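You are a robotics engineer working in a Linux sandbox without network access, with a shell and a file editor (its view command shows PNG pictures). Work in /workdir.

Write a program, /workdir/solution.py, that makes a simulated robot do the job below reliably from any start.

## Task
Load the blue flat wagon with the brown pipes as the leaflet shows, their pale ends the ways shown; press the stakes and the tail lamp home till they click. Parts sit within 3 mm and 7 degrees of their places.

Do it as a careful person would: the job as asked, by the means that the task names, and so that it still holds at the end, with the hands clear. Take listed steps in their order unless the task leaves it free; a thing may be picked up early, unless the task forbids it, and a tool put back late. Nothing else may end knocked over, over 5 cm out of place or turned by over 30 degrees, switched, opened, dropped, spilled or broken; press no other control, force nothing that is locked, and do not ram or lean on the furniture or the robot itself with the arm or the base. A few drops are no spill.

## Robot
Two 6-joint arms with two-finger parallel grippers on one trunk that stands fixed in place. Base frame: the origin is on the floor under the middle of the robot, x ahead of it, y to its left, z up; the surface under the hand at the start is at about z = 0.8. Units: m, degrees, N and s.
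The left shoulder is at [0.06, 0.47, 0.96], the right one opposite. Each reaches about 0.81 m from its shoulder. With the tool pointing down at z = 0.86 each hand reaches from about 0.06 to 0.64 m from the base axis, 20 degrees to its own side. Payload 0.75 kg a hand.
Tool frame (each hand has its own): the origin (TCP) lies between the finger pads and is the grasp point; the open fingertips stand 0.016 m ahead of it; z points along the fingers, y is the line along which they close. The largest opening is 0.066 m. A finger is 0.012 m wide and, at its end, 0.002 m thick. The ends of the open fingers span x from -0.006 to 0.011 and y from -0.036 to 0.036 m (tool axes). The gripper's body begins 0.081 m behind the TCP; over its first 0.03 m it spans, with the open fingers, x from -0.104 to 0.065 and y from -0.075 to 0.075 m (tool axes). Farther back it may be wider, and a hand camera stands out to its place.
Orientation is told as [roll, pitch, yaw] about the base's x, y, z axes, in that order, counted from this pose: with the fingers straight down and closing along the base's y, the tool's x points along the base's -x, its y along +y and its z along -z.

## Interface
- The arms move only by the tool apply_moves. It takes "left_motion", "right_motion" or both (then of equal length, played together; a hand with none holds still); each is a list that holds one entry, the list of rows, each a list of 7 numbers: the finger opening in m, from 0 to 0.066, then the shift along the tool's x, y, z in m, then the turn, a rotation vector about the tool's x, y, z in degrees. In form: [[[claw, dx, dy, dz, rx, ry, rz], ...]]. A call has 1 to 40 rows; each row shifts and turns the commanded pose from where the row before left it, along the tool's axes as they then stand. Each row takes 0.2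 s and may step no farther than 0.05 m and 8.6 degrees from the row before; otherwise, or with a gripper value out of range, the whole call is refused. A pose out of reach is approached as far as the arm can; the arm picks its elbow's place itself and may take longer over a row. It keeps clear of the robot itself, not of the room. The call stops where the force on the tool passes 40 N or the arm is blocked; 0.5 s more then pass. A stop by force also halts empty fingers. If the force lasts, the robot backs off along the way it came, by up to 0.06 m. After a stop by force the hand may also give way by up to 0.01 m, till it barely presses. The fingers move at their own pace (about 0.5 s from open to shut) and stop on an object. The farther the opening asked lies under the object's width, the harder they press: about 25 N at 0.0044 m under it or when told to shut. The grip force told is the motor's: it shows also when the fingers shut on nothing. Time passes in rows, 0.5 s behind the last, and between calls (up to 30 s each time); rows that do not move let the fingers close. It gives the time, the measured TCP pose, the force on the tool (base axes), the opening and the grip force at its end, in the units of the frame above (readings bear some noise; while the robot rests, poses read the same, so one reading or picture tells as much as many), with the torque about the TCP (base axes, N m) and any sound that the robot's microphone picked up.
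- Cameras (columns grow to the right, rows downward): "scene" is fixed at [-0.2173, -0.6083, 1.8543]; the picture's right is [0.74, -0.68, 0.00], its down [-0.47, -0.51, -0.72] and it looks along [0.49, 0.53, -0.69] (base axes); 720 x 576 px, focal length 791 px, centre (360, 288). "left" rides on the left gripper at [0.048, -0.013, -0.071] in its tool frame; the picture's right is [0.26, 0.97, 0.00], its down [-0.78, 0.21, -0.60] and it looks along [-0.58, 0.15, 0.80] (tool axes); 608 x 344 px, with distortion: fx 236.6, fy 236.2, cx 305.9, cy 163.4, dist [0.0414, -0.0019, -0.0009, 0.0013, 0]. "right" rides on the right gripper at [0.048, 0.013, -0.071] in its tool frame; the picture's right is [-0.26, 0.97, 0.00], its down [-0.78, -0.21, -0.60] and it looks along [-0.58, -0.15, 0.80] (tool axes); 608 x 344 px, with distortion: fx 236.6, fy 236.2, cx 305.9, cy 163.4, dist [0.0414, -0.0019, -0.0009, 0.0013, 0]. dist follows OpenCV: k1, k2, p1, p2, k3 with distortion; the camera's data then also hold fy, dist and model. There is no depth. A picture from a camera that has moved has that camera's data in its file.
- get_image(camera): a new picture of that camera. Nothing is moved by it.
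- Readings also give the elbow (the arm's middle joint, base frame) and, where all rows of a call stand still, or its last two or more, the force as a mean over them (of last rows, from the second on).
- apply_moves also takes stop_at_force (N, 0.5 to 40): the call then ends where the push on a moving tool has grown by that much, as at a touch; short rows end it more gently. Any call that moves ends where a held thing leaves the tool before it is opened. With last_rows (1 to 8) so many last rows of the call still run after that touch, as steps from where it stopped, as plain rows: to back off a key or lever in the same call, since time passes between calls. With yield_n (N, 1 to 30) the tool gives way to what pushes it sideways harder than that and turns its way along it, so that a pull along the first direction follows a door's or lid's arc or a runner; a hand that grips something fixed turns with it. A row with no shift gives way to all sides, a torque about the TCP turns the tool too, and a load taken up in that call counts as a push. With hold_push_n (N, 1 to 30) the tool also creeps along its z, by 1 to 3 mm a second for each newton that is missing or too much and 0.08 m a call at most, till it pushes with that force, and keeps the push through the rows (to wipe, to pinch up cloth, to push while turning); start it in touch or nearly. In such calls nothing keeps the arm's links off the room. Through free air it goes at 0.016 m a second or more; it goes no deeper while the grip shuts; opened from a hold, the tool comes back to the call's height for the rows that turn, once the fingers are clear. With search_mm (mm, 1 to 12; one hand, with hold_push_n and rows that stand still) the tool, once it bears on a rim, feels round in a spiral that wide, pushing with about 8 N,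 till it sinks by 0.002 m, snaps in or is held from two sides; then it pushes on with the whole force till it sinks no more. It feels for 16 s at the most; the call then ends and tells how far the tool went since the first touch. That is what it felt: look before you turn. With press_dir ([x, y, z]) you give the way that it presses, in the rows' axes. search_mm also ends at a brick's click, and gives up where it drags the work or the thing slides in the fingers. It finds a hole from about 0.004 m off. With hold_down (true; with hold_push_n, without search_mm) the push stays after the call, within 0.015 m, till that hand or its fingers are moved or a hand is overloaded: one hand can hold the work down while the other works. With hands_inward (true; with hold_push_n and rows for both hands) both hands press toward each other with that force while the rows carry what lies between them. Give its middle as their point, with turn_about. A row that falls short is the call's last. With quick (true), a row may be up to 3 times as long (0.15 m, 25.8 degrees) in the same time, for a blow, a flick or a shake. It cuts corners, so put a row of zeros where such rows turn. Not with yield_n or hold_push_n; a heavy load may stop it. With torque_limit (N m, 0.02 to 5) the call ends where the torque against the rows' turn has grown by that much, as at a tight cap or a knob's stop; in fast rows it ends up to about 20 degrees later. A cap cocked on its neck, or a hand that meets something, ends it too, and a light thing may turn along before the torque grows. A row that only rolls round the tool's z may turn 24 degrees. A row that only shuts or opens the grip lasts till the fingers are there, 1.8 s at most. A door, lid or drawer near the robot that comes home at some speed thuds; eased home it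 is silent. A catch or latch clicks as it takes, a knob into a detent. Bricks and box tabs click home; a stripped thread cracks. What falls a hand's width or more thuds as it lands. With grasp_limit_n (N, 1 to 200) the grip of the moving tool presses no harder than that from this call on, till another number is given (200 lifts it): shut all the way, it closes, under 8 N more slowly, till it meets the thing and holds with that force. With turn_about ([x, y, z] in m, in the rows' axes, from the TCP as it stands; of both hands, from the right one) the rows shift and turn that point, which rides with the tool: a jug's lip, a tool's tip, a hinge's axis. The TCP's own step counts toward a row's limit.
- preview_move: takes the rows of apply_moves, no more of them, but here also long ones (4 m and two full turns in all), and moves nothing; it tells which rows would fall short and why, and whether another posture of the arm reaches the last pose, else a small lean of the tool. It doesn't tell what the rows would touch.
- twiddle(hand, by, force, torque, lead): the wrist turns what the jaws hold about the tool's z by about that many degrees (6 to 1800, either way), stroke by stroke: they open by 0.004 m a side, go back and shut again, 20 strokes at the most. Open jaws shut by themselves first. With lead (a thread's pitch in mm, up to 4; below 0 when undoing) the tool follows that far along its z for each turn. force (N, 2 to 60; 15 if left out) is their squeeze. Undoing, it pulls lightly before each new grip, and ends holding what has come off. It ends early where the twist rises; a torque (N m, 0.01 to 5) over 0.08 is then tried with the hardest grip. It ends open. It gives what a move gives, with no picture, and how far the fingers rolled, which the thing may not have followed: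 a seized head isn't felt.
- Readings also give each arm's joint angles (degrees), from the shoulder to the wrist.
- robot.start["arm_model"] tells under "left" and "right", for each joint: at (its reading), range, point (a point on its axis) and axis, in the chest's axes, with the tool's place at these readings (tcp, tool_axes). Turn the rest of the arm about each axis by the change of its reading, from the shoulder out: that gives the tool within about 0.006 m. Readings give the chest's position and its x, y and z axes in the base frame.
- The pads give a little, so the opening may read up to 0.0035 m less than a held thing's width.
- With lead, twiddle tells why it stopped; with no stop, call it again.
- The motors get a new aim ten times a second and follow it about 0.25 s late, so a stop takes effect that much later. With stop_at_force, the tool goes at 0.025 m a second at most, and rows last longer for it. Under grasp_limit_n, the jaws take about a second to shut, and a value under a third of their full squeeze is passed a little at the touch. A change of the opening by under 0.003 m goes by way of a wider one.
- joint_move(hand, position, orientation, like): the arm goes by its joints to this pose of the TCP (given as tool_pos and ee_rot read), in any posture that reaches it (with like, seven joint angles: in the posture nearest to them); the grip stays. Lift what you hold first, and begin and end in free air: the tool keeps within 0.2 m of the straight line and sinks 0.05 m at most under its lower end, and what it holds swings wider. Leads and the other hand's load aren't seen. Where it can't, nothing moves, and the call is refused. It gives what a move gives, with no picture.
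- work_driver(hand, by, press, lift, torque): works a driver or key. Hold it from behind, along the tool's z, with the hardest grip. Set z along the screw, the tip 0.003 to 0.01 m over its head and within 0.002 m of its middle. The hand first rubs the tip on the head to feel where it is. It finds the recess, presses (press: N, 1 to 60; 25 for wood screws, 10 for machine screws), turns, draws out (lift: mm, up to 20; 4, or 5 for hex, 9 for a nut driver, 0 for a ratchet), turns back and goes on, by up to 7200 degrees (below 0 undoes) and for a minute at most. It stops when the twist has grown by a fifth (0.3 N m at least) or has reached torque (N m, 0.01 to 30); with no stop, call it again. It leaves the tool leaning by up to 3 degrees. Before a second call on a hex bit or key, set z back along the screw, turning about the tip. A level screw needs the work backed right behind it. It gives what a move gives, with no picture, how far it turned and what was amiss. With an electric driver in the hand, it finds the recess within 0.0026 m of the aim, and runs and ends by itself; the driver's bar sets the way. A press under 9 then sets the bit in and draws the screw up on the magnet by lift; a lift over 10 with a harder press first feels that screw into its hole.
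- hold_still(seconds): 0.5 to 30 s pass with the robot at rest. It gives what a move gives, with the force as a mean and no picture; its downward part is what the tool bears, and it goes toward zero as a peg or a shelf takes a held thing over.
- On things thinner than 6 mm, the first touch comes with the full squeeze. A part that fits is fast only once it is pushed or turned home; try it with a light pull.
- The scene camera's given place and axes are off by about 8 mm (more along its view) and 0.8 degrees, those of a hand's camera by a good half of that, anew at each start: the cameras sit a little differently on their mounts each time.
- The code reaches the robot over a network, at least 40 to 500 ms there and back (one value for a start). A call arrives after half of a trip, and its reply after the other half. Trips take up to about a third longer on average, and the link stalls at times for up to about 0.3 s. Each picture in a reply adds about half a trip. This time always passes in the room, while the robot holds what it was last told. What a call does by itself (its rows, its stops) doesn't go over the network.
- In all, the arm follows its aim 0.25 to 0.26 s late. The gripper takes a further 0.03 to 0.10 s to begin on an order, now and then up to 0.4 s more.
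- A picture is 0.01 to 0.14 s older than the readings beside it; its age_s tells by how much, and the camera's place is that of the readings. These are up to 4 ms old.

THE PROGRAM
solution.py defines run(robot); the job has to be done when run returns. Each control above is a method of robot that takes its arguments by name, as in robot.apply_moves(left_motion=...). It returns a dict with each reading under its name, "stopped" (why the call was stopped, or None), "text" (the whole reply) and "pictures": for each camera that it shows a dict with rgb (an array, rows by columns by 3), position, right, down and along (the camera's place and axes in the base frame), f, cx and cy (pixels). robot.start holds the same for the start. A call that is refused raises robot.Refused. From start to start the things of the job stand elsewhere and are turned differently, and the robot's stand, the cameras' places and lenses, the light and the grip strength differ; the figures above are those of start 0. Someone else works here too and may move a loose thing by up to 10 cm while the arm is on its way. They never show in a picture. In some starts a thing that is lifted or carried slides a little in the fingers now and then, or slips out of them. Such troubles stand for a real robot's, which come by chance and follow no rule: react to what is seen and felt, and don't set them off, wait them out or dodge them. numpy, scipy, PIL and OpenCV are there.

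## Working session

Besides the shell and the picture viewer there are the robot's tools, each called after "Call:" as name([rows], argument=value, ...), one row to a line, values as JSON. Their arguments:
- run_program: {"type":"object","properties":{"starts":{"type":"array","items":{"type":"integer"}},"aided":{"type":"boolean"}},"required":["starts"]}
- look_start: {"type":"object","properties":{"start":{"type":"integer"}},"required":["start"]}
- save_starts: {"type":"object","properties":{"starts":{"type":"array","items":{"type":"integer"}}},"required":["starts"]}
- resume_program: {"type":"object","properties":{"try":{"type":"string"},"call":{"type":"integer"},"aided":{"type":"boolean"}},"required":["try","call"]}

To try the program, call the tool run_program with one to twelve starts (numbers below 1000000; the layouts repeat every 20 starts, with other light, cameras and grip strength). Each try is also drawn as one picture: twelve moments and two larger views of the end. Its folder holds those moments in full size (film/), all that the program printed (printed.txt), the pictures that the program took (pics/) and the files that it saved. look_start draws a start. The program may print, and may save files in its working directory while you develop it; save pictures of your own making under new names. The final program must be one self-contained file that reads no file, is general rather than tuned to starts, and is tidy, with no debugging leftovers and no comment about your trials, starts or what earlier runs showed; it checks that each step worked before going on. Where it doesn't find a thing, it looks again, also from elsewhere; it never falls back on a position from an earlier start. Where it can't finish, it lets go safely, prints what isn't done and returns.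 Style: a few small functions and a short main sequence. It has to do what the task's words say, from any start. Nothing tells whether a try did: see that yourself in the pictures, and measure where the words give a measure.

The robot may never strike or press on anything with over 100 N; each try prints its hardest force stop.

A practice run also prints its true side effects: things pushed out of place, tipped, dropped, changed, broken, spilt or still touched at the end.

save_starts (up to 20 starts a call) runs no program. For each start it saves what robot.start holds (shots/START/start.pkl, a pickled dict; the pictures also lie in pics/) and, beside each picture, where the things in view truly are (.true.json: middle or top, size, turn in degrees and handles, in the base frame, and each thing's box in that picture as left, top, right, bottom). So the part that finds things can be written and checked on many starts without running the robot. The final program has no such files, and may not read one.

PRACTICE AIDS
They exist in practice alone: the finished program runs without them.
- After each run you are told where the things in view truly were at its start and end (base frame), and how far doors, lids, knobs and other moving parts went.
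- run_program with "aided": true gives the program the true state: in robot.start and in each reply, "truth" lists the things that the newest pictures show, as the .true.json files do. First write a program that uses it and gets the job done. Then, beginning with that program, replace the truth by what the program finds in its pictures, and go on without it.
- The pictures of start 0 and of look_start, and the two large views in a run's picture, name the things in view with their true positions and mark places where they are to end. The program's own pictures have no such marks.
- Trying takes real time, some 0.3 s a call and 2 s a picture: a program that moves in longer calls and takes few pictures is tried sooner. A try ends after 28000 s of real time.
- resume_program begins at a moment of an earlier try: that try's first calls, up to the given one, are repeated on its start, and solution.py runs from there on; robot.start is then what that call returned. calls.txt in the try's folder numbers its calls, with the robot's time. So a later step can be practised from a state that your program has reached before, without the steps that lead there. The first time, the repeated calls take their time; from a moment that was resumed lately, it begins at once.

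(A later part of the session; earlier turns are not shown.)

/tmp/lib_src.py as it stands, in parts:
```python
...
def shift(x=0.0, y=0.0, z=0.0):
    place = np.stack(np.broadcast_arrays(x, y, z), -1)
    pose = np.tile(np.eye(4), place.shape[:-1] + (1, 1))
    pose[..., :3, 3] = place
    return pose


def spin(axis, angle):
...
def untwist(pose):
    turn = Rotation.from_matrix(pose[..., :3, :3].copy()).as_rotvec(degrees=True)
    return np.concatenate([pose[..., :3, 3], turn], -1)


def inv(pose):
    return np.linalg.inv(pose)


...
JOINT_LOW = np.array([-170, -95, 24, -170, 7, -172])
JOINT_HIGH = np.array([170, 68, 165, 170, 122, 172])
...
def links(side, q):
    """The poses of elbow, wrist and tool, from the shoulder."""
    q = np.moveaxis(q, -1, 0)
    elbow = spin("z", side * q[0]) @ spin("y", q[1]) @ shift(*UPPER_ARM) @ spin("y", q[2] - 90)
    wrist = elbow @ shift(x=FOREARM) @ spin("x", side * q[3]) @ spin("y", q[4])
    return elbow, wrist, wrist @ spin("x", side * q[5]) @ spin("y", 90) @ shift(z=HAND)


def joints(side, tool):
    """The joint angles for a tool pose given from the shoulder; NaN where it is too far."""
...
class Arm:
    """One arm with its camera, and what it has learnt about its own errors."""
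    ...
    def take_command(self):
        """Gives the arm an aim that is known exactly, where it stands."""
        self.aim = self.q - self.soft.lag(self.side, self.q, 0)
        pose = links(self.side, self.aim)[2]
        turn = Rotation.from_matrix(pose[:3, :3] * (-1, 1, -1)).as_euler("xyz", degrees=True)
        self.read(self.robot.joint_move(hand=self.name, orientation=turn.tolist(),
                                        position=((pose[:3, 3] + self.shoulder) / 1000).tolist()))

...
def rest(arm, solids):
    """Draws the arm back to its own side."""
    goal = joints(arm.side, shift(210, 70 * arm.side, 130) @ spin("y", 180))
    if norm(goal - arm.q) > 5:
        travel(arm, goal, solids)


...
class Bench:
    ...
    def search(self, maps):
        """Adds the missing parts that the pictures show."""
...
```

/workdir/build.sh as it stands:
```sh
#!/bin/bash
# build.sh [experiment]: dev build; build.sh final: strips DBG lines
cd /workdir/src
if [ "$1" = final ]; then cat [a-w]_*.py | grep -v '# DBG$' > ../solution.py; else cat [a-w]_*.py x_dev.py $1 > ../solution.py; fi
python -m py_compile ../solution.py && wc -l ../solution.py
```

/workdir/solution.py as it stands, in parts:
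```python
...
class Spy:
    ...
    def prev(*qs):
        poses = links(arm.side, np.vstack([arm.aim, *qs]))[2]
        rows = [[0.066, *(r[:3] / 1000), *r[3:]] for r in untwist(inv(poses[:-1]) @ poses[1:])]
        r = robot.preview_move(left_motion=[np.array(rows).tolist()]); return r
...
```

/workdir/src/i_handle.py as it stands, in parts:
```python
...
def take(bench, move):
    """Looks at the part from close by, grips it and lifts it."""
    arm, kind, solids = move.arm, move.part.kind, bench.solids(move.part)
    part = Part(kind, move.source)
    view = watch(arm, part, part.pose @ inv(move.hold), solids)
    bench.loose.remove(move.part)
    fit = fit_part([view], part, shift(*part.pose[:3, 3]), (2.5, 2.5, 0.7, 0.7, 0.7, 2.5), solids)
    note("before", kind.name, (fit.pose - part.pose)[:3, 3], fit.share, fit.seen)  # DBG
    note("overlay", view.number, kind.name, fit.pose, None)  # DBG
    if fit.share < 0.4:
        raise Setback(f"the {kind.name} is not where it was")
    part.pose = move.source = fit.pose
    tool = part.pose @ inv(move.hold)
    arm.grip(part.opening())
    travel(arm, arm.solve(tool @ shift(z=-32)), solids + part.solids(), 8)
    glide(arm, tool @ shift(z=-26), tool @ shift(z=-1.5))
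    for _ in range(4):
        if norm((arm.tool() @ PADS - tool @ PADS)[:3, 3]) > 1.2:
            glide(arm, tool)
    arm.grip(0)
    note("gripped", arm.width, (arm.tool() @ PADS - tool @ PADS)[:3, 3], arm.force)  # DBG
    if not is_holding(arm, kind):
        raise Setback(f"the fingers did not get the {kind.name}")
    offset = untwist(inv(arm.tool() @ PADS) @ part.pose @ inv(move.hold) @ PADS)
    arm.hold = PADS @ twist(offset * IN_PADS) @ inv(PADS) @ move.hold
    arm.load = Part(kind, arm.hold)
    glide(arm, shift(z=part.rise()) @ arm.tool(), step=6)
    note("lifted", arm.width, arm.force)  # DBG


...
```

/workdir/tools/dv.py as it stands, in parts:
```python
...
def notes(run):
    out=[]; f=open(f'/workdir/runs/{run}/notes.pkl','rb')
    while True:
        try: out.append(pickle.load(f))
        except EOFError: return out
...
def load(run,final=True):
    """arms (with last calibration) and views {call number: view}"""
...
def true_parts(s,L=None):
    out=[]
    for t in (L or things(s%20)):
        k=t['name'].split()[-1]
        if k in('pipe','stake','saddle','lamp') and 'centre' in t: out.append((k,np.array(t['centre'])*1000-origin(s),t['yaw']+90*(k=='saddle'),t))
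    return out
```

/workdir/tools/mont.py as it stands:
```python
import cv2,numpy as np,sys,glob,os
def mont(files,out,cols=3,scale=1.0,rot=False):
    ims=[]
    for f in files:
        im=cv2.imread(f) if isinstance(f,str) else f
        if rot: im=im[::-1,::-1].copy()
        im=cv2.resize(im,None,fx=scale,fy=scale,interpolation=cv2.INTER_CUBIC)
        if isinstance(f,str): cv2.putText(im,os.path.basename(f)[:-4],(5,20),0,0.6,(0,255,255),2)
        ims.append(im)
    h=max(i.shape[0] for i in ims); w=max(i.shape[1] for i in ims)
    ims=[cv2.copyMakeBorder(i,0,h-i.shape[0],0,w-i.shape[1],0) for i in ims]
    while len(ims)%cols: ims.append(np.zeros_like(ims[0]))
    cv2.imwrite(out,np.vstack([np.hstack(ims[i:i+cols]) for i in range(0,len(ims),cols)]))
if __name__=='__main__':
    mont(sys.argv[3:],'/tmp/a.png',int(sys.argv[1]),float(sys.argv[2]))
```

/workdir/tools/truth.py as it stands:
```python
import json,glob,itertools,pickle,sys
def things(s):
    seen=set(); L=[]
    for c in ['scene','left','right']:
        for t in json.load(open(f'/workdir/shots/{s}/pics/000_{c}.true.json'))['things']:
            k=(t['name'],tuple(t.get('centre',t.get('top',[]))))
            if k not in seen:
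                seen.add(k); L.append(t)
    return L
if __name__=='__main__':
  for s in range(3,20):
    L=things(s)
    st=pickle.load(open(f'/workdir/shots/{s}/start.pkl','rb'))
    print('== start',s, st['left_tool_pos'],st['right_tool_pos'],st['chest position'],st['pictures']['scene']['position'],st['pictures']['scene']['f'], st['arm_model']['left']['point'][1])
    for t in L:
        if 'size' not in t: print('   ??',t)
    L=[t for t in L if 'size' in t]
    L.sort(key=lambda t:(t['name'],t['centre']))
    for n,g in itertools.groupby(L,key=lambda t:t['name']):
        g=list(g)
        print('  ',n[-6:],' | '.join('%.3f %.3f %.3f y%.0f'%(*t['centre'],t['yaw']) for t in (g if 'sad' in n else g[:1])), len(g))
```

```bash
cd /workdir; ls dev tools runs | head -120; cat dev/lay.py; cat dev/k1.py; cat tools/dv.py; nproc; free -g
```

```text
dev:
a1.py
a2.py
a3.py
a4.py
a5.py
a6.py
a7.py
base.py
d1.py
d2.py
d3.py
d4.py
d5.py
d6.py
d7.py
d8.py
e1.py
e2.py
e3.py
f1.py
f2.py
k1.py
k2.py
kin.py
l1.py
l2.py
l3.py
lay.py
lg.sh
lib.py
ov.py
ov2.py
p1.py
p2.py
p3.py
p4.py
p5.py
p6.py
p7.py
p8.py
plot.py
poses.pkl
poses0.pkl
poses1.pkl
s1.py
tr.py
tr2.py
trk0.py
vis0.py

runs:
002_start2
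003_start3
004_start19
004_start3
005_start3
006_start3
007_start0
007_start11
007_start13
007_start8
008_start0
008_start11
008_start13
008_start5
008_start8
009_start13
010_start3
011_start3
011_start4
012_start3
012_start4
013_start20
013_start21
013_start22
013_start23
013_start24
013_start26
013_start29
013_start31
013_start32
013_start33
014_start20
014_start21
014_start26
014_start30
015_start3
016_start3

tools:
dv.py
leaf.py
mont.py
sim.py
truth.py
import sys; sys.path.insert(0,'/workdir/tools')
from dv import *
for s in range(20):
    print(s, Wm[s], ' '.join('%s(%.0f,%.0f,%.0f°)'%(k[:2],c[0],c[1],y%180) for k,c,y,t in true_parts(s) if k!='stake' and not(k=='pipe' and abs(c[1]+224)<8)))
# kinematic dry run on true layouts (no vision, no physics)
import sys; sys.path.insert(0,'/workdir/tools'); sys.path.insert(0,'/workdir/dev')
import dv; from d2 import *
G=dv.__dict__; L=[]; S={}
def nt(k,*a):
    if k=='plan': L.append('%s%s %s %.0f s%.0f'%(a[0][:2],'' if a[3] else '~',a[1][0],a[2],a[4][0]))

    if k=='SETBACK': L.append('!!'+a[0])
G['note']=nt
def follow(self,path,touching=False):
    if np.isnan(path).any(): raise Setback('the place is out of reach')
    self.q=path[-1]; S['t']+=0.5+0.2*len(path); self.has_clicked=touching
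def grip(self,o): self.opening=o; self.width=o or S['kind'].width; S['t']+=1.1
def look(self):
    v=View(S['start']['pictures'][self.name],self.q,self.width); self.locate(v); self.last_view=v; v.number=0; S['n']+=1; return v
Arm.follow,Arm.grip,Arm.look,Arm.force=follow,grip,look,0
class F: pass
def fp(views,part,*a):
    f=F(); f.pose,f.share,f.seen=part.pose,1,1; S['kind']=part.kind; sn=part.edges(views[0],a[2],np.eye(4))[1]
    if sn<0.3: L.append('(seen %.2f)'%sn)
    return f
G['fit_part']=fp; G['see_load']=lambda arm,view,solids: None; G['see_wagon']=lambda *a: np.eye(4)
G['print']=lambda *a: None
Bench.find_missing=lambda self,near: None
def dry(s,edit=None):
    L.clear(); S.update(t=0,n=0,start=Stub(s).start); t0=time.time()
    b=Bench(Stub(s))
    for a in b.arms: a.errors[:3]=a.shoulder-origin(s); a.look()
    b.loose=[Part(KN[n],true_pose(n,c,y)) for n,c,y,t in true_parts(s)]
    if not any(p.kind is LAMP for p in b.loose): b.loose.append(Part(LAMP,shift(-134,350,12)@UPRIGHT))
    if edit: edit(b)
    steps=leaflet()
    try:
        b.make_room(); clear_away(b,steps); L.append('//')
        for h in steps: bring_home(b,h)
        b.make_room()
    except Setback as e: L.append('END '+str(e))
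    import builtins; builtins.print(s,'%.0fs sim%.0f n%d'%(time.time()-t0,S['t'],S['n']),'|'.join(L)[:330],flush=True)
if __name__=='__main__':
    for s in map(int,sys.argv[1:]): dry(s)
import sys,pickle,glob,os,time
sys.path.insert(0,'/workdir/tools')
from mont import mont
src=''.join(open(f).read() for f in sorted(glob.glob('/workdir/src/[a-w]_*.py')))
def note(*a): pass
exec(compile(src,'/tmp/lib_src.py','exec')); open('/tmp/lib_src.py','w').write(src)
np.set_printoptions(suppress=True,linewidth=200,precision=2)
Wm={0:(.492,.096),1:(.492,.096),4:(.492,.096),6:(.492,.096),7:(.492,.096),12:(.492,.096),18:(.492,.096),2:(.542,.146),15:(.542,.146),3:(.442,.096),5:(.442,.096),9:(.442,.096),10:(.442,.096),16:(.442,.096),8:(.542,.196),11:(.592,.096),13:(.542,.096),14:(.442,.146),19:(.442,.146),17:(.492,.146)}
def origin(s): return np.r_[Wm[s%20],.814]*1000
def notes(run):
    out=[]; f=open(f'/workdir/runs/{run}/notes.pkl','rb')
    while True:
        try: out.append(pickle.load(f))
        except EOFError: return out
class Stub:
    def __init__(s,n): s.start=pickle.load(open(f'/workdir/shots/{n%20}/start.pkl','rb'))
def mkview(d):
    v=View(d,d['q'],d['width']); v.pose=d['pose']; v.n=d['n']; v.truth=d['truth']; return v
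def load(run,final=True):
    """arms (with last calibration) and views {call number: view}"""
    s=int(run.split('start')[1]); A={h:Arm(Stub(s),h) for h in('left','right')}; V={}; N=notes(run)
    for r in N:
        if r[0]=='calibrated': A[r[1]].errors=r[2]
        if r[0]=='mount': A[r[1]].mount=r[2]
        if r[0]=='view':
            v=mkview(r[2]); v.arm=r[1]; V[v.n]=v; v.pose0=v.pose
    for v in V.values():
        A[v.arm].locate(v)
        if not final: v.pose=v.pose0
    return A,V,N
def dots(v,pts,im=None,k=2,col=(0,255,0),r=1):
    if im is None: im=cv2.resize(v.rgb[:,:,::-1],None,fx=k,fy=k,interpolation=cv2.INTER_CUBIC)
    for u in v.project(np.reshape(pts,(-1,3))):
        if abs(u).max()<3000: cv2.circle(im,tuple(((u+.5)*k-.5).round().astype(int).tolist()),r,col,-1)
    return im
def wire(v,solids,im=None,k=2,col=(0,255,0)):
    if im is None: im=cv2.resize(v.rgb[:,:,::-1],None,fx=k,fy=k,interpolation=cv2.INTER_CUBIC)
    for s in solids:
        L=[]; t=np.linspace(-1,1,24)
        if s.is_round:
            for z in(-1,1): L.append(np.c_[np.cos(t*np.pi),np.sin(t*np.pi),t*0+z])
            for a,b in((1,0),(0,1),(-1,0),(0,-1)): L.append(np.c_[t*0+a,t*0+b,t])
        else:
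            for i in range(3):
                for a in(-1,1):
                    for b in(-1,1): L.append(np.roll(np.c_[t,t*0+a,t*0+b],i,1))
        for l in L:
            P=moved(s.pose,l*s.half); c=(P-v.pose[:3,3])@v.pose[:3,:3]; P=P[(c[:,2]>10)&(norm(c[:,:2])<2*c[:,2])]
            if len(P)>1: cv2.polylines(im,[((v.project(P)+.5)*k-.5).round().astype(np.int32)],False,col,1)
    return im
def label(im,t): cv2.putText(im,str(t),(5,20),0,0.6,(0,255,255),2); return im
from truth import things
def true_parts(s,L=None):
    out=[]
    for t in (L or things(s%20)):
        k=t['name'].split()[-1]
        if k in('pipe','stake','saddle','lamp') and 'centre' in t: out.append((k,np.array(t['centre'])*1000-origin(s),t['yaw']+90*(k=='saddle'),t))
    return out
2
               total        used        free      shared  buff/cache   available
Mem:               3           0           3           0           0           3
Swap:              0           0           0
```

View /workdir/start0/pics/000_scene.png

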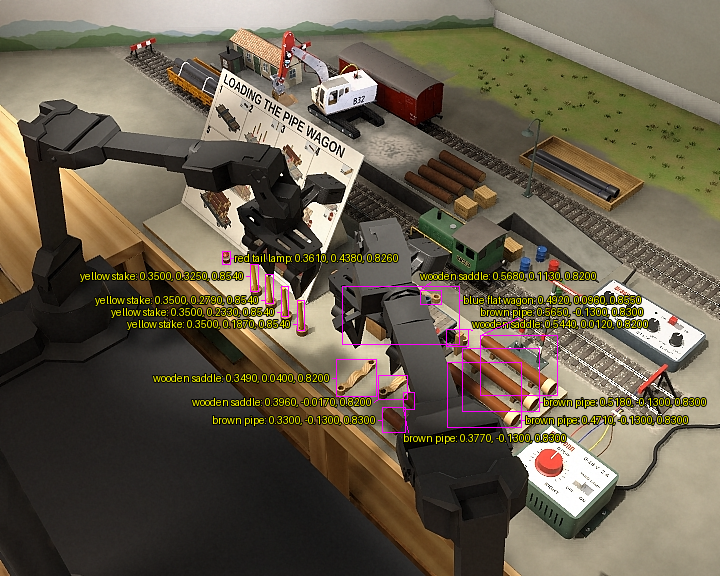

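```bash
cd /workdir; python dev/lay.py; ls runs/014_start21 runs/014_start21/film; cat dev/lg.sh; grep -v follow runs/014_start21/log.txt | sed -n '/HOOK/,$p' | cut -c1-170 | head -70
```

```text
0 (0.492, 0.096) sa(76,17,118°) sa(-143,-56,5°) sa(52,-84,92°) sa(-96,-113,179°) la(-131,342,168°)
1 (0.492, 0.096) sa(-89,39,14°) sa(-161,1,86°) sa(-128,-64,0°) sa(86,-45,64°) la(-160,361,41°)
2 (0.542, 0.146) sa(-113,43,148°) sa(-128,-16,0°) sa(-116,-75,166°) sa(-128,-112,0°) la(-151,304,25°)
3 (0.442, 0.096) sa(-96,78,73°) sa(-128,-16,0°) sa(-128,-64,0°) sa(-128,-112,0°) la(-128,266,11°)
4 (0.492, 0.096) sa(-128,32,0°) sa(-128,-16,0°) sa(-88,-60,3°) sa(-128,-112,0°) la(-134,359,172°)
5 (0.442, 0.096) sa(-135,364,80°) sa(-128,-16,0°) sa(-128,-64,0°) sa(-128,-112,0°) la(-82,108,172°)
6 (0.492, 0.096) sa(-126,19,171°) sa(-128,-16,0°) sa(73,-78,126°) sa(-143,-78,170°) la(-142,284,90°)
7 (0.492, 0.096) sa(-114,43,146°) sa(-128,-16,0°) sa(-128,-64,0°) sa(85,-6,81°) pi(74,-138,89°) la(-108,112,110°)
8 (0.542, 0.196) sa(-63,64,110°) sa(86,-5,121°) sa(-144,18,44°) sa(-154,-113,162°) la(-162,322,18°)
9 (0.442, 0.096) sa(-56,-83,89°) sa(-128,-16,0°) sa(-128,-64,0°) sa(-128,-112,0°) la(-89,74,172°)
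10 (0.442, 0.096) sa(77,-5,74°) sa(-139,22,114°) sa(-128,-64,0°) sa(-128,-112,0°) la(-92,29,132°)
11 (0.592, 0.096) sa(-159,41,10°) sa(-128,-16,0°) sa(-128,-64,0°) sa(-128,-112,0°) la(-117,370,26°)
12 (0.492, 0.096) sa(85,-101,147°) sa(-128,-16,0°) sa(-128,-64,0°) sa(-99,18,173°) la(-140,318,64°)
13 (0.542, 0.096) sa(-89,47,157°) sa(-128,-16,0°) sa(-152,-79,9°) sa(-128,-112,0°) pi(93,-52,74°) pi(87,-249,145°) la(-133,327,165°)
14 (0.442, 0.146) sa(-128,32,0°) sa(-128,-16,0°) sa(-128,-64,0°) sa(73,-93,118°) la(-132,368,72°)
15 (0.542, 0.146) sa(-128,32,0°) sa(-128,-16,0°) sa(-128,-64,0°) sa(-97,-126,4°) la(-149,324,148°)
16 (0.442, 0.096) sa(-88,58,134°) sa(-161,-27,170°) sa(-138,-74,173°) la(-160,334,48°)
17 (0.492, 0.146) sa(-86,67,75°) sa(-128,-16,0°) sa(-158,-62,163°) sa(-128,-112,0°) la(-140,260,98°)
18 (0.492, 0.096) sa(-101,66,95°) sa(-128,-16,0°) sa(-128,-64,0°) sa(-128,-112,0°) la(-125,379,46°)
19 (0.442, 0.146) sa(-128,32,0°) sa(-128,-16,0°) pi(-68,-253,90°) sa(72,-70,99°) sa(-152,-63,10°) la(-118,319,35°)
runs/014_start21:
calls.txt
film
film.png
log.txt
notes.pkl
pics
printed.txt
solution.py

runs/014_start21/film:
00_0s.png
01_20s.png
02_49s.png
03_71s.png
04_100s.png
05_121s.png
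06_160s.png
07_182s.png
08_194s.png
09_213s.png
10_220s.png
11_235s.png
#!/bin/bash
# lg.sh run [from] [to]: compact log
awk -v a=${2:-0} -v b=${3:-99999} '$1>=a && $1<=b' /workdir/runs/$1/log.txt | grep -Ev "${X:- (view|wagon|calibrated|search|fingers|settled|lifted) }" | sed -E "s/apply_moves \{'heard': '([a-z ]*)'\}.*/\1/; s/([0-9]\.[0-9])0\b/\1/g; s/\.0\b//g; s/\b0\././g; s/ None//; s/^([0-9]+) [0-9]+ /\1 /" | cut -c1-${W:-150}
56 137 HOOK left 2.07 [86.16 -43.98 6.14] [0.44 0.90 0.00] [0.00 0.00 -0.00] [-0.47 0.00 -0.88]
59 164 view left [-252.51 152.77 167.12] [0.89 -0.03 -0.45]
59 164 before stake [2.89 -1.08 -1.11] 0.71 1.00
64 173 gripped 6.70 [0.31 0.15 0.51] [-3.20 2.00 0.90]
65 175 lifted 6.70 [-0.80 0.00 -3.40]
66 180 hover 1.21 [39.43 51.86 44.58 -14.07 58.00 33.09]
67 180 view left [32.33 -3.46 112.15] [0.90 -0.04 -0.44]
67 180 inhand [2.30 -1.56 1.72] 0.55 0.91 27.91 slid [4.88 7.75 -5.27] 0.60 31.44
67 180 local [0.00 0.00 0.00 0.00 0.00 0.00] 0.00 0.00
67 180 ring 67 [85.77 -43.77 6.12] [0.42 0.91 0.00] 0.61 0.36
68 182 lower [17.00] [-0.64 -0.10 15.25] [6.80 -6.30 -1.30]
69 182 view left [31.53 -3.79 100.54] [0.91 -0.03 -0.41]
69 182 inhand [2.15 -1.50 1.63] 0.57 0.91 30.19 slid [2.97 -2.11 0.52] 0.58 30.57
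69 182 local [0.00 0.00 0.00 0.00 0.00 0.00] 0.00 0.00
69 182 ring 69 [85.70 -43.68 6.05] [0.43 0.90 0.00] 0.52 0.34
70 186 lower [14.00 1.00] [-0.73 0.10 1.23] [0.20 -1.00 1.90]
71 187 lower [-1.00] [-0.33 -0.44 1.72] [-6.10 5.20 0.90]
72 187 view left [31.67 -4.44 86.24] [0.91 -0.03 -0.41]
72 187 SNAP in 72 6.70
75 189 view left [32.49 -3.78 86.36] [0.91 -0.04 -0.41]
75 189 SNAP sunk 75 6.70
78 194 view left [41.67 15.75 88.44] [0.86 -0.14 -0.49]
78 194 SNAP tipped 78 6.70
81 197 view left [42.85 16.57 108.02] [0.86 -0.13 -0.49]
81 197 SNAP up20 81 6.70
84 213 view left [44.00 15.83 113.84] [0.87 -0.14 -0.48]
84 213 SNAP held15 84 6.70
87 216 view left [39.96 11.88 165.09] [0.86 -0.14 -0.49]
87 216 SNAP up75 87 6.70
90 219 view left [-18.02 15.44 162.11] [0.86 -0.14 -0.49]
90 219 SNAP over 90 6.70
93 235 view left [-19.10 15.73 164.61] [0.86 -0.14 -0.49]
93 235 SNAP held15 93 6.70
```

```bash
cd /workdir; cat dev/tr.py; cat dev/tr2.py; cat dev/ov2.py; cat dev/d2.py | head -30
```

```text
import sys; sys.path.insert(0,'/workdir/tools'); sys.path.insert(0,'/workdir/dev')
from d2 import *
# tr.py run kinds [from to] : estimate minus truth for each overlay (T=threshold)
def errors(run,kinds,a=0,b=9999,T=0):
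    s=int(run.split('start')[1]); A,V,N=load(run); tag=''; out=[]; cnt=0
    for r in N:
        if r[0]=='view': n=r[2]['n']; tag='p'
        if r[0] in('before','inhand'): tag=r[0][0]
        if r[0]=='plan' and r[1] in kinds and a<=n<=b: out.append(['%s %s s%.0f%s:'%(r[1][:2],r[2][0],r[5][0],'' if r[4] else '~')]); cnt=0
        if r[0]=='SETBACK' and out: out[-1].append('!'+r[1][-12:])
        if r[0]=='overlay' and r[2] in kinds and a<=r[1]<=b and out:
            pose=r[3] if r[4] is None else inv(r[4])@r[3]
            L=[(norm(c-pose[:3,3]),c,y,t) for k,c,y,t in true_parts(s,V[r[1]].truth) if k==r[2]]
            if not L: continue
            d,c,y,t=min(L,key=lambda e:e[0]); e=pose[:3,3]-c-(0,1.3,0)
            pitch=abs(np.degrees(np.arcsin(pose[2,0]))); pitch=90-pitch if r[2] in('stake','lamp') else pitch
            ft=t.get('foot_top_z'); tp=t.get('tilt',0)
            if r[2]=='pipe': tp=max((ft[1]-ft[0])*1000-25.4,0)/145*57 if ft else 0
            if (abs(e).max()>=T or abs(pitch-tp)>=1.5*T) and cnt<4: out[-1].append('%s%d(%.0f %.0f %.0f t%.0f/%.0f)'%(tag,r[1],*e,pitch,tp)); cnt+=1
    return '\n'.join(' '.join(o) for o in out if len(o)>1).replace('-0 ','0 ')
if __name__=='__main__':
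    for run in sys.argv[1].split(','):
        print('==',run); print(errors(run.replace('s','_start'),sys.argv[2].split(','),*map(int,sys.argv[3:5]),T=float(os.environ.get('T',0))))
import sys; sys.path.insert(0,'/workdir/tools'); sys.path.insert(0,'/workdir/dev')
from d2 import *
# true in-hand place of the part at the first in-hand view
kind=sys.argv[2]
for run in sys.argv[1].split(','):
    run=run.replace('s','_start'); s=int(run.split('start')[1]); A,V,N=load(run); first=False; tag=''; o=[]
    for r in N:
        if r[0]=='plan': first=r[1]==kind; pl=r
        if r[0]=='view': tag=''
        if r[0]=='inhand': tag='i'; sh=r[2]
        if r[0]=='overlay' and tag=='i' and first:
            first=False; v=V[r[1]]; tool=inv(r[4])@v.pose0@inv(A[v.arm].mount); est=inv(r[4])@r[3]
            L=[(norm(c-est[:3,3]),c+(0,1.3,0),y,t) for k,c,y,t in true_parts(s,v.truth) if k==kind]
            d,c,y,t=min(L,key=lambda e:e[0]); ax=(inv(tool)@est)[:3,0]; ax=ax*np.sign(ax[0]); p=(inv(tool)@np.r_[c,1])[:3]; e=(inv(tool)@est)[:3,3]
            lean=np.degrees(np.arctan2(ax[2],ax[0])); dn=np.array([-ax[2],0,ax[0]])
            o.append('%s%d L%.0f d%.0f/%.0f y%.0f sh%.2f'%(v.arm[0],r[1],lean,(e-(3.5,0,0))@dn/ax[0],(p-(3.5,0,0))@dn/ax[0],p[1],sh))
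    print(run[-2:],' | '.join(o))
import sys; sys.path.insert(0,'/workdir/tools'); sys.path.insert(0,'/workdir/dev')
from d2 import *
# ov2.py cols zoom half run:n ...   crops round the overlaid part
cols=int(sys.argv[1]); k=float(sys.argv[2]); h=int(sys.argv[3]); ims=[]; C={}
for a in sys.argv[4:]:
    run,n=a.split(':'); n=int(n); run=run.replace('s','_start')
    if run not in C: C[run]=load(run)
    A,V,N=C[run]; O={r[1]:r for r in N if r[0]=='overlay'}
    n=max(m for m in V if m<=n); v=V[n]; v.pose=v.pose0; im=cv2.resize(v.rgb[:,:,::-1],None,fx=k,fy=k,interpolation=cv2.INTER_CUBIC); c=np.array([304,172])
    if n in O:
        _,_,name,pose,W=O[n]; p=Part(KN[name],pose); r=int(k>2.9)
        dots(v,p.edges(v,[],np.eye(4))[0][:,:3],im,k,r=r); c=v.project(pose[:3,3])
        if W is not None: P=moved(W,WAGON_OUTLINE[:,:3]); dots(v,P[v.sees(P,WAGON+p.solids())],im,k,(255,0,255),r)
    hy=min(h*3//4,172); x,y=int(np.clip(c[0],h,608-h)),int(np.clip(c[1],hy,344-hy))
    ims.append(label(im[int((y-hy)*k):int((y-hy)*k)+int(2*hy*k),int((x-h)*k):int((x-h)*k)+int(2*h*k)].copy(),a))
mont(ims,'/tmp/a.png',cols)
import sys; sys.path.insert(0,'/workdir/tools')
from dv import *
KN={k.name:k for k in KINDS}
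def true_pose(name,c,yaw):
    if name in('stake','lamp'): return shift(*c)@UPRIGHT
    return shift(*c)@spin('z',yaw)
def crop(v,pose,k,half,zoom,over=True):
    u=v.project(pose[:3,3]); im=cv2.resize(v.rgb[:,:,::-1],None,fx=zoom,fy=zoom,interpolation=cv2.INTER_CUBIC)
    if over:
        e=k.outline((inv(pose)@v.pose)[:3,3]); P=moved(pose,e[:,:3]); P=P[v.sees(P,[s.at(pose) for s in k.solids])]
        dots(v,P,im,zoom,r=0)
    im=cv2.copyMakeBorder(im,*[half*zoom]*4,0); x,y=(u*zoom).astype(int)
    return im[y:y+2*half*zoom,x:x+2*half*zoom]
if __name__=='__main__':
    A,V,N=load('008_start0')
    mont([label(cv2.resize(V[n].rgb[:,:,::-1],None,fx=1,fy=1),n) for n in (25,27,29,31,33,37,123,125,127)],'/tmp/a.png',3)
```

```bash
cd /workdir; cat > dev/mv.py <<'E'
import sys; sys.path.insert(0,'/workdir/tools'); sys.path.insert(0,'/workdir/dev')
from d2 import *
# at every 'before' with a low share: what the truth says
for run in sys.argv[1:]:
    run=run.replace('s','_start'); s=int(run.split('start')[1]); N=notes(run); o=[]; last={}
    held=None
    for r in N:
        if r[0]=='plan': pl=r
        if r[0]=='view':
            n=r[2]['n']; T=true_parts(s,r[2]['truth']) if r[2]['truth'] else []
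        if r[0]=='SETBACK' and ('not where' in r[1] or 'not get' in r[1]): o.append('%d %s %s(%.0f,%.0f)'%(n,r[1][-14:],pl[1],*pl[6][:2]))
        if r[0]=='found' and n>60: o.append('->%s(%.0f,%.0f,%.0f°)'%(r[1][:2],r[2][0],r[2][1],np.degrees(np.arctan2(r[3][1],r[3][0]))%180))
    print(run[-2:],' '.join(o)[:420])
E
python dev/mv.py 013s20 013s21 013s22 013s23 013s26 013s29 013s31 013s32 013s33 012s3 012s4 011s3 011s4
```

```text
20 59 get the saddle saddle(76,19) ->sa(85,11,115°) 82 get the saddle saddle(52,-82) ->sa(75,-69,61°) 107 get the saddle saddle(85,11) ->sa(108,10,103°) 135 t where it was saddle(75,-69) ->sa(-199,-110,95°) ->sa(81,-35,176°) ->sa(-198,-161,83°) ->sa(-185,55,90°) ->sa(-201,-25,90°) ->sa(66,-33,169°) ->sa(-200,122,80°) ->sa(-198,-26,101°) ->sa(66,-33,169°) ->sa(-198,-26,101°) ->sa(66,-33,169°) ->sa(-198,-26,101°) ->sa(66,
21 59 get the saddle saddle(86,-44) ->sa(91,-45,20°) 84 t where it was saddle(91,-45) ->sa(91,-45,20°) 96 t where it was saddle(91,-45) ->sa(91,-44,20°) ->sa(-198,336,90°) 351 t where it was saddle(-198,336) ->sa(-142,100,90°) ->sa(93,-43,20°) ->sa(-96,-267,15°) ->sa(-147,-185,180°) ->sa(-77,-185,1°) ->sa(94,-44,21°) ->sa(-147,-185,180°) ->sa(-43,-267,1°) ->sa(-42,-183,3°) ->sa(-101,-268,179°) ->sa(94,-44,21°) ->sa(-147
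22 
23 433 t get the lamp lamp(-128,267) ->la(-128,267,147°) 455 t get the lamp lamp(-128,267) ->la(-128,267,56°) 477 t get the lamp lamp(-128,267) ->la(-128,267,59°) 499 t get the lamp lamp(-128,267) ->la(-128,258,82°) ->la(-128,258,82°)
26 58 get the saddle saddle(73,-77) ->sa(75,-71,140°) 82 get the saddle saddle(75,-71) ->sa(82,-67,156°) 243 get the saddle saddle(-128,-15) ->sa(-112,-19,180°)
29 ->sa(-142,-8,16°) 260 get the saddle saddle(-128,-111) ->sa(-92,-138,179°) 281 t where it was saddle(-128,-15) ->sa(-124,59,86°) ->pi(26,-223,90°) ->pi(26,-223,90°) ->pi(73,32,124°) ->pi(73,21,134°)
31 270 t where it was saddle(-159,42) ->sa(-103,27,10°)
32 58 get the saddle saddle(85,-101) ->sa(106,-90,127°) ->sa(-197,-116,92°) ->sa(-189,-23,77°) ->sa(-188,-163,91°) ->sa(-101,254,99°) 129 t where it was saddle(-101,254) ->sa(-172,486,85°) ->pi(71,-228,90°) ->pi(1,-223,90°)
33 472 t get the pipe pipe(92,-53)
t3 
t4 
t3 
t4 
```

```bash
cd /workdir; for r in 013_start20 013_start21 013_start22 013_start23 013_start24 013_start26 013_start29 013_start31 013_start32 013_start33 012_start3 012_start4 011_start3 011_start4 010_start3; do echo $r $(grep -E "SETBACK|heard" runs/$r/log.txt | grep -v snap | sed -E "s/^([0-9]+) [0-9]+ SETBACK the /\1 /; s/ [0-9]+ reply apply_moves//; s/\[.*//" | cut -c1-40 | head -12 | tr '\n' ';'); done
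```

```text
013_start20 70 fingers did not get the saddle;93 fingers did not get the saddle;118 fingers did not get the saddle;135 saddle is not where it was;177 saddle is not where it was;203 saddle is not where it was;217 saddle is not where it was;230 saddle is not where it was;244 saddle is not where it was;258 saddle is not where it was;272 saddle is not where it was;286 saddle is not where it was;
013_start21 70 fingers did not get the saddle;84 saddle is not where it was;96 saddle is not where it was;351 saddle is not where it was;
013_start22
013_start23 444 fingers did not get the lamp;466 fingers did not get the lamp;488 fingers did not get the lamp;510 fingers did not get the lamp;
013_start24
013_start26 67 fingers did not get the saddle;90 fingers did not get the saddle;102 298 SETBACK no saddle can be brought;254 fingers did not get the saddle;
013_start29 268 fingers did not get the saddle;281 saddle is not where it was;495 pipe does not go in;560 pipe does not go in;627 pipe does not go in;
013_start31 270 saddle is not where it was;
013_start32 66 fingers did not get the saddle;129 saddle is not where it was;512 pipe does not go in;615 pipe does not go in;667 place is out of reach;
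013_start33 58 145 SETBACK no pipe can be brought to;483 fingers did not get the pipe;
012_start3
012_start4
011_start3
011_start4
010_start3
```

```bash
cd /workdir; export X=' (view|wagon|calibrated|search|fingers|settled|follow|local) '; W=120 dev/lg.sh 013_start29 436 452; echo; W=120 dev/lg.sh 013_start29 492 530 | head -24; echo; grep -c . runs/013_start29/printed.txt; tail -n 12 runs/013_start29/printed.txt | cut -c1-300
```

```text
438 before pipe [-.09 3.75 .88] .59 .81
443 gripped 21.2 [.34 .39 -.38] [2.6 1.5 -1]
444 lifted 20.9 [.3 .4 -1.9]
446 inhand [-.29 -.41 -.53] .23 .65 -1.37 slid [3.35 -8.25 4.02] .32 4.51
447 lower [14] [-2.19 2.11 15.97] [-.7 .5 2.2]
448 inhand [.35 .49 .06] .25 .65 .02 slid [-3.38 -4.46 13.08] .31 3.42
449 lower [11 -1] [-1.35 5.49 15.23] [-1.3 2 11.3]
450 lower [14] [-2.45 2.77 15.28] [-3.4 -4.3 .8]
451 inhand [.36 .49 .92] .22 .65 -1.64 slid [-6.55 5.36 1.88] .29 3.04
452 lower [11 -1] [-1.64 6.14 15.46] [-1.2 2.4 9.5]

492 lower [10 -.5] [3.02 1.02 10.9] [-4.5 -3.8 12.2]
495 SETBACK the pipe does not go in
504 found pipe [25.9 -223.17 16.6] [0 -1 -0] .91 .73 .92
504 plan pipe right 3.81 True [12 0 -0] [25.9 -223.17 16.6] [19 0 120.8] [0 1 0]
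504 route 1 .22
506 before pipe [0 3.36 1] .58 .81
509 gripped 21.1 [-.64 .4 .42] [.7 -1.5 2.8]
510 lifted 21.1 [1.7 .7 -2.9]
512 inhand [-.71 -.99 -2.43] .24 .68 -.58 slid [4.58 -8.27 .49] .28 2.02
513 lower [14] [-.54 2.29 14.19] [-3.8 -6.2 -.9]
514 inhand [.41 .83 3.92] .21 .56 -2.49 slid [-10.8 6.43 6.65] .28 1.95
515 lower [11 -1] [3.68 3.15 6.65] [-.2 1.9 7.5]
516 lower [14] [1.88 .45 10.76] [1.6 1.4 -2.6]
517 inhand [.09 .11 -.48] .25 .65 .01 slid [-5.29 1.5 1.13] .3 3.58
518 lower [11 -1] [.13 4.91 7.58] [2.4 3.4 8.2]
519 lower [14] [1.85 .32 14.42] [1.1 1.4 -2.3]
520 inhand [-.93 -1.43 -3.4] .24 .67 -.37 slid [-5.6 -4.99 .52] .27 1.61
521 lower [11 -1] [.44 5.44 8.84] [3.5 4.7 9]
522 lower [14] [1.32 -.15 15.56] [-.9 -.5 -2.1]
523 inhand [.02 .45 1.08] .24 .64 -.4 slid [-4.4 8.54 -.78] .31 3.69
524 lower [11 -1] [3.97 1.6 7.7] [1.1 2.9 8.1]
525 lower [14] [-.13 -.16 12.6] [-.5 -.1 -2.9]
526 inhand [-.28 -.53 -4.16] .2 .69 -3.2 slid [-5.39 -4.62 .88] .26 .53
527 lower [11 -1] [.64 4.06 7.04] [3.3 5.6 8.7]

7
the fingers did not get the saddle
the saddle is not where it was
the pipe does not go in
the pipe does not go in
the pipe does not go in
Not finished: no pipe can be brought to its place. Still to go on the wagon: pipe, lamp.
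1561 720 172
```

```bash
cd /workdir; cat src/y_prev.py; head -c 900 runs/016_start3/printed.txt; cat > /tmp/f.py <<'E'
import sys; sys.path.insert(0,'/workdir/tools')
from dv import *
for run in sorted(glob.glob('/workdir/runs/013*')):
    F=[r for r in notes(run.split('/')[-1]) if r[0]=='follow']
    e=np.array([abs(r[4]-r[2]).max() for r in F]); t=np.array([r[8] for r in F]); q=np.array([r[2] for r in F])
    print(run[-2:],len(F),'free',np.sort(e[~t])[-4:],'touch',np.sort(e[t])[-3:] if t.any() else '','q3max',q[:,2].max().round())
E
python /tmp/f.py
```

```text
def run(robot):
    arm = Arm(robot, "left"); arm.take_command()
    def prev(*qs):
        poses = links(arm.side, np.vstack([arm.aim, *qs]))[2]
        rows = [[0.066, *(r[:3] / 1000), *r[3:]] for r in untwist(inv(poses[:-1]) @ poses[1:])]
        r = robot.preview_move(left_motion=[np.array(rows).tolist()]); return r
    r = prev([75, -5.9, 149.6, -53.9, 64.1, -39.1], [62.9, 3.5, 151.8, -69.4, 53.7, -30], [56.2, 9.4, 151.6, -79.8, 49.9, -23.5])
    print({k: v for k, v in r.items() if not k.startswith(('left_', 'right_', 'chest', 'truth', 'pict'))})
    for q in ([56.2, 9.4, 151.6, -79.8, 49.9, -23.5], [56.2, 9.4, 151.6, 0, 49.9, -23.5], [56.2, 9.4, 151.6, -79.8, 70, -23.5], [56.2, 9.4, 140, -79.8, 49.9, -23.5]):
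        print(prev(q)['text'][:400])
{'stopped': None, 'text': "left hand would fall short: row 3 (row 3: the arm would meet the robot's body; short by 0.032 m and 0.0 degrees; no clear posture reaches the last pose from here; it does with the tool turned by [-11.0, 6.0, -8.0] degrees about the base axes)", 'left hand would fall short': "row 3 (row 3: the arm would meet the robot's body; short by 0.032 m and 0.0 degrees; no clear posture reaches the last pose from here; it does with the tool turned by [-11.0, 6.0, -8.0] degrees about the base axes)"}
left hand would fall short: row 1 (row 1: the arm would meet the robot's body; short by 0.016 m and 9.0 degrees; no clear posture reaches the last pose from here; it does with the tool turned by [-11.0, 6.0, -8.0] degrees about the base axes)
left hand would fall short: row 1 (row 1: the arm would meet the robot's body; short by 0.082 m and 17.0 degrees; no clear posture reache20 842 free [4.1  4.21 4.39 5.05] touch [2.39 2.47 2.5 ] q3max 132.0
21 237 free [1.22 1.27 1.5  2.43] touch [1.   1.03 1.17] q3max 135.0
22 303 free [1.19 1.24 1.24 1.4 ] touch [0.9 0.9 1.4] q3max 130.0
23 306 free [ 18.54  41.35 126.37 140.84] touch [12.15 13.58 15.69] q3max 152.0
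24 2 free [0.39 0.44] touch  q3max 109.0
26 216 free [1.95 1.96 2.03 2.57] touch [0.93 1.12 1.48] q3max 135.0
29 419 free [2.28 2.3  2.5  2.67] touch [2.88 2.89 3.11] q3max 143.0
31 355 free [1.55 1.62 1.72 2.24] touch [1.18 1.19 1.72] q3max 122.0
32 392 free [ 28.38  80.02  88.08 101.43] touch [3.87 5.09 5.9 ] q3max 137.0
33 297 free [1.59 1.74 1.77 2.11] touch [1.43 1.82 1.83] q3max 130.0
```

```bash
cd /workdir; cat > /tmp/f.py <<'E'
import sys; sys.path.insert(0,'/workdir/tools')
from dv import *
for run in ('013_start32','013_start20'):
    n=0;c=0
    for r in notes(run):
        if r[0]=='view': n=r[2]['n']
        if r[0]=='follow' and abs(r[4]-r[2]).max()>3.5 and c<6:
            c+=1; print(n,r[1],r[2].round(),(r[4]-r[2]).round(1),r[6],r[8])
E
python /tmp/f.py; python - <<'E'
import pickle
s=pickle.load(open('/workdir/shots/0/start.pkl','rb'))
for j in s['arm_model']['left']['joints'] if 'joints' in s['arm_model']['left'] else s['arm_model']['left'].items(): print(j)
E
```

```text
608 right [ 24.  47.  61.  41.  72. -76.] [-0.1 -2.1  5.1  0.9 -3.  -1. ] [-5.6 -1.7  0.4] False
608 right [ 24.  49.  62.  42.  70. -78.] [ 0.2 -2.6  5.1  3.5 -2.6 -2.9] [-3.3 -3.7 13.3] True
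608 right [ 24.  47.  67.  45.  67. -81.] [-0.1 -1.8  3.8  1.7 -2.9 -1.7] [6.7 2.9 2. ] True
608 right [ 21.  42.  71.  46.  67. -83.] [ 0.2 -2.9  5.   1.  -2.6 -0.4] [ 5.2  2.  -2.7] False
627 right [ 58.  54.  29. -17.  62. -35.] [-0.2  3.  -3.9 -0.8  2.4  1.1] [-5.4 -7.9 -0.6] False
655 right [ 58.  56.  29. -17.  61. -34.] [-0.   0.1 -3.6  0.1  2.3 -0.3] [3.  5.8 1.2] False
805 left [ 51.  53.  33. -19.  74. 145.] [ 0.1 -3.8  3.8 -0.  -1.8  1.2] [ 1.8 -0.1  2.3] False
828 left [-16.   9. 100.   1.  92.  -9.] [ 0.6  2.6 -3.7 -1.   0.6  0.3] [-1.   0.5  6. ] False
917 left [ 51.  53.  33. -19.  74. 145.] [ 0.5 -2.9  5.1  0.1 -2.6  2. ] [-5.9  7.5 -0.1] False
1018 left [ 51.  53.  33. -19.  74. 145.] [ 0.3 -2.5  4.2  0.5 -2.6  1.8] [-5.4  7.6 -0.8] False
1100 right [ 33.  32.  63.   6.  71. 150.] [-0.1 -1.2  3.9  0.1 -1.7  0.9] [ 3.9  2.3 -0.8] False
1120 left [ 51.  53.  33. -19.  74. 145.] [ 0.5 -2.4  4.1  0.1 -2.5  2.2] [-5.4  8.1 -0.7] False
('at', [60.01, 12.19, 0.0, 73.42, -0.01, 95.76, 59.64])
('range', [[-175.0, 175.0], [-104.0, 70.0], [0.0, 0.0], [2.0, 178.0], [-175.0, 175.0], [-105.0, 126.0], [-175.0, 175.0]])
('point', [[0.06, 0.47, -0.0481], [0.06, 0.47, 0.0], [0.06, 0.47, 0.0], [0.1207, 0.3647, 0.2807], [0.2204, 0.192, 0.296], [0.2702, 0.1057, 0.3037], [0.269, 0.1078, 0.199]])
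('axis', [[0.0, 0.0, -1.0], [0.8661, 0.4998, 0.0], [0.0, 0.0, 0.0], [0.8661, 0.4998, 0.0], [-0.4983, 0.8636, -0.0767], [0.8661, 0.4998, 0.0002], [0.0117, -0.0207, 0.9997]])
('slides', [False, False, False, False, False, False, False])
('tcp', [0.268, 0.1098, 0.104])
('tool_axes', [[-0.9999, 0.0055, 0.011], [0.0057, 0.9998, 0.0206], [-0.0109, 0.0207, -0.9997]])
```

```bash
cd /workdir; cat > src/y_prev.py <<'E'

def run(robot):
    left, right = Arm(robot, "left"), Arm(robot, "right")
    for arm in (left, right): arm.take_command()
    rest(right, []); arm = left
    rng, out = np.random.default_rng(1), []
    n = 400000
    tools = (shift(rng.uniform(230, 680, n), rng.uniform(-200, 620, n), 814 + rng.uniform(0, 260, n)) @ spin("z", rng.uniform(0, 360, n))
             @ spin("y", 180 - rng.uniform(0, 72, n)) @ spin("z", rng.uniform(0, 360, n)))
    q = joints(arm.side, shift(*-arm.shoulder) @ tools)
    q = q[((q > JOINT_LOW - (0, 0, 8, 0, 0, 0)) & (q < JOINT_HIGH)).all(1) & (abs(q[:, 3]) < 120)]
    for goal in np.vstack([q[q[:, 2] > 125][:330], q[q[:, 2] < 34][:70], q[:150]]):
        poses = links(arm.side, np.linspace(arm.aim, goal, 7))[2]
        rows = [[0.066, *(r[:3] / 1000), *r[3:]] for r in untwist(inv(poses[:-1]) @ poses[1:])]
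        try: text = robot.preview_move(left_motion=[np.array(rows).tolist()])['text']
        except robot.Refused as e: text = 'REF ' + str(e)
        out.append((goal, text))
    pickle.dump(out, open('prev.pkl', 'wb')); print(len(out))
E
./build.sh y_prev.py
```

```text
1538 ../solution.py
```

Call:
run_program(starts=[3], aided=true)

```text
start 3: the program ran to its end; ended at 35 s after 553 calls; force stops 0; side effects: none; picture: runs/017_start3/film.png
truly, at the start (base frame, m): brown pipe middle [0.28, -0.13, 0.83], turned -90.0 degrees; brown pipe middle [0.327, -0.13, 0.83], turned -90.0 degrees; wooden saddle middle [0.346, 0.174, 0.82], turned 163.0 degrees; wooden saddle middle [0.314, 0.08, 0.82], turned -90.0 degrees; brown pipe middle [0.374, -0.13, 0.83], turned -90.0 degrees; brown pipe middle [0.421, -0.13, 0.83], turned -90.0 degrees; wooden saddle middle [0.314, 0.032, 0.82], turned -90.0 degrees; wooden saddle middle [0.314, -0.016, 0.82], turned -90.0 degrees; brown pipe middle [0.468, -0.13, 0.83], turned -90.0 degrees; brown pipe middle [0.515, -0.13, 0.83], turned -90.0 degrees; yellow stake middle [0.3, 0.325, 0.854], turned -90.0 degrees; yellow stake middle [0.3, 0.279, 0.854], turned -90.0 degrees; yellow stake middle [0.3, 0.233, 0.854], turned -90.0 degrees; yellow stake middle [0.3, 0.187, 0.854], turned -90.0 degrees; red tail lamp middle [0.314, 0.362, 0.826], turned -169.0 degrees; blue flat wagon first wheelset middle [0.442, 0.161, 0.837], turned to -0.0 degrees (shut 0.0, open 360.0)
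truly, at the end (base frame, m): brown pipe middle [0.28, -0.13, 0.83], turned -90.0 degrees; brown pipe middle [0.327, -0.13, 0.83], turned -90.0 degrees; wooden saddle middle [0.346, 0.174, 0.82], turned 163.0 degrees; wooden saddle middle [0.314, 0.08, 0.82], turned -90.0 degrees; brown pipe middle [0.374, -0.13, 0.83], turned -90.0 degrees; brown pipe middle [0.421, -0.13, 0.83], turned -90.0 degrees; wooden saddle middle [0.314, 0.032, 0.82], turned -90.0 degrees; wooden saddle middle [0.314, -0.016, 0.82], turned -90.0 degrees; brown pipe middle [0.468, -0.13, 0.83], turned -90.0 degrees; brown pipe middle [0.515, -0.13, 0.83], turned -90.0 degrees; yellow stake middle [0.3, 0.325, 0.854], turned -90.0 degrees; yellow stake middle [0.3, 0.279, 0.854], turned -90.0 degrees; yellow stake middle [0.3, 0.233, 0.854], turned -90.0 degrees; yellow stake middle [0.3, 0.187, 0.854], turned -90.0 degrees; red tail lamp middle [0.314, 0.362, 0.826], turned -169.0 degrees; blue flat wagon first wheelset middle [0.442, 0.161, 0.837], turned to -0.0 degrees (shut 0.0, open 360.0)
truly, parts that move: blue flat wagon first wheelset turns from 0 (shut) to 360 (open) degrees: -0 at the start, -0 to -0 on the way, -0 at the end
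550
```

```bash
cd /workdir; cat > /tmp/f.py <<'E'
import sys,re; sys.path.insert(0,'/workdir/tools')
from dv import *
O=pickle.load(open('/workdir/runs/017_start3/prev.pkl','rb'))
from collections import Counter
why=lambda t: (re.search(r'\(row \d+: ([^;]*);',t) or [0,t[:40]])[1]
print(Counter(why(t) for q,t in O))
Q=np.array([q for q,t in O]); W=np.array([why(t) for q,t in O]); bad=np.array(['fall short' in t and 'would fall' in t for q,t in O])
for lo in range(125,165,4):
    m=(Q[:,2]>=lo)&(Q[:,2]<lo+4); print(lo,m.sum(),bad[m].sum(),end=' | ')
print()
el,wr,tool=links(-1,Q)
for i in np.argsort(Q[:,2]):
    if bad[i] and Q[i,2]<143: print(Q[i].round(),wr[i,:3,3].round(),tool[i,:3,3].round(),W[i][:30],re.search(r'short by [^;]*',O[i][1])[0][9:], O[i][1][28:40])
E
python /tmp/f.py | head -50
```

```text
Counter({'every row is in reach': 542, "the arm would meet the robot's body": 8})
125 73 0 | 129 67 0 | 133 45 0 | 137 50 0 | 141 31 0 | 145 32 0 | 149 24 0 | 153 18 0 | 157 12 5 | 161 4 1 | 
[  91.   46.   79.  -69.   77. -155.] [  -8. -503.   -9.] [ 173. -504.  -93.] the arm would meet the robot's 0.014 m and 8.0 degrees row 6 (row 6
[ 83.  36. 108. -75.  63. -50.] [  46. -398.  -32.] [ 219. -394. -131.] the arm would meet the robot's 0.064 m and 35.0 degrees row 6 (row 6
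```

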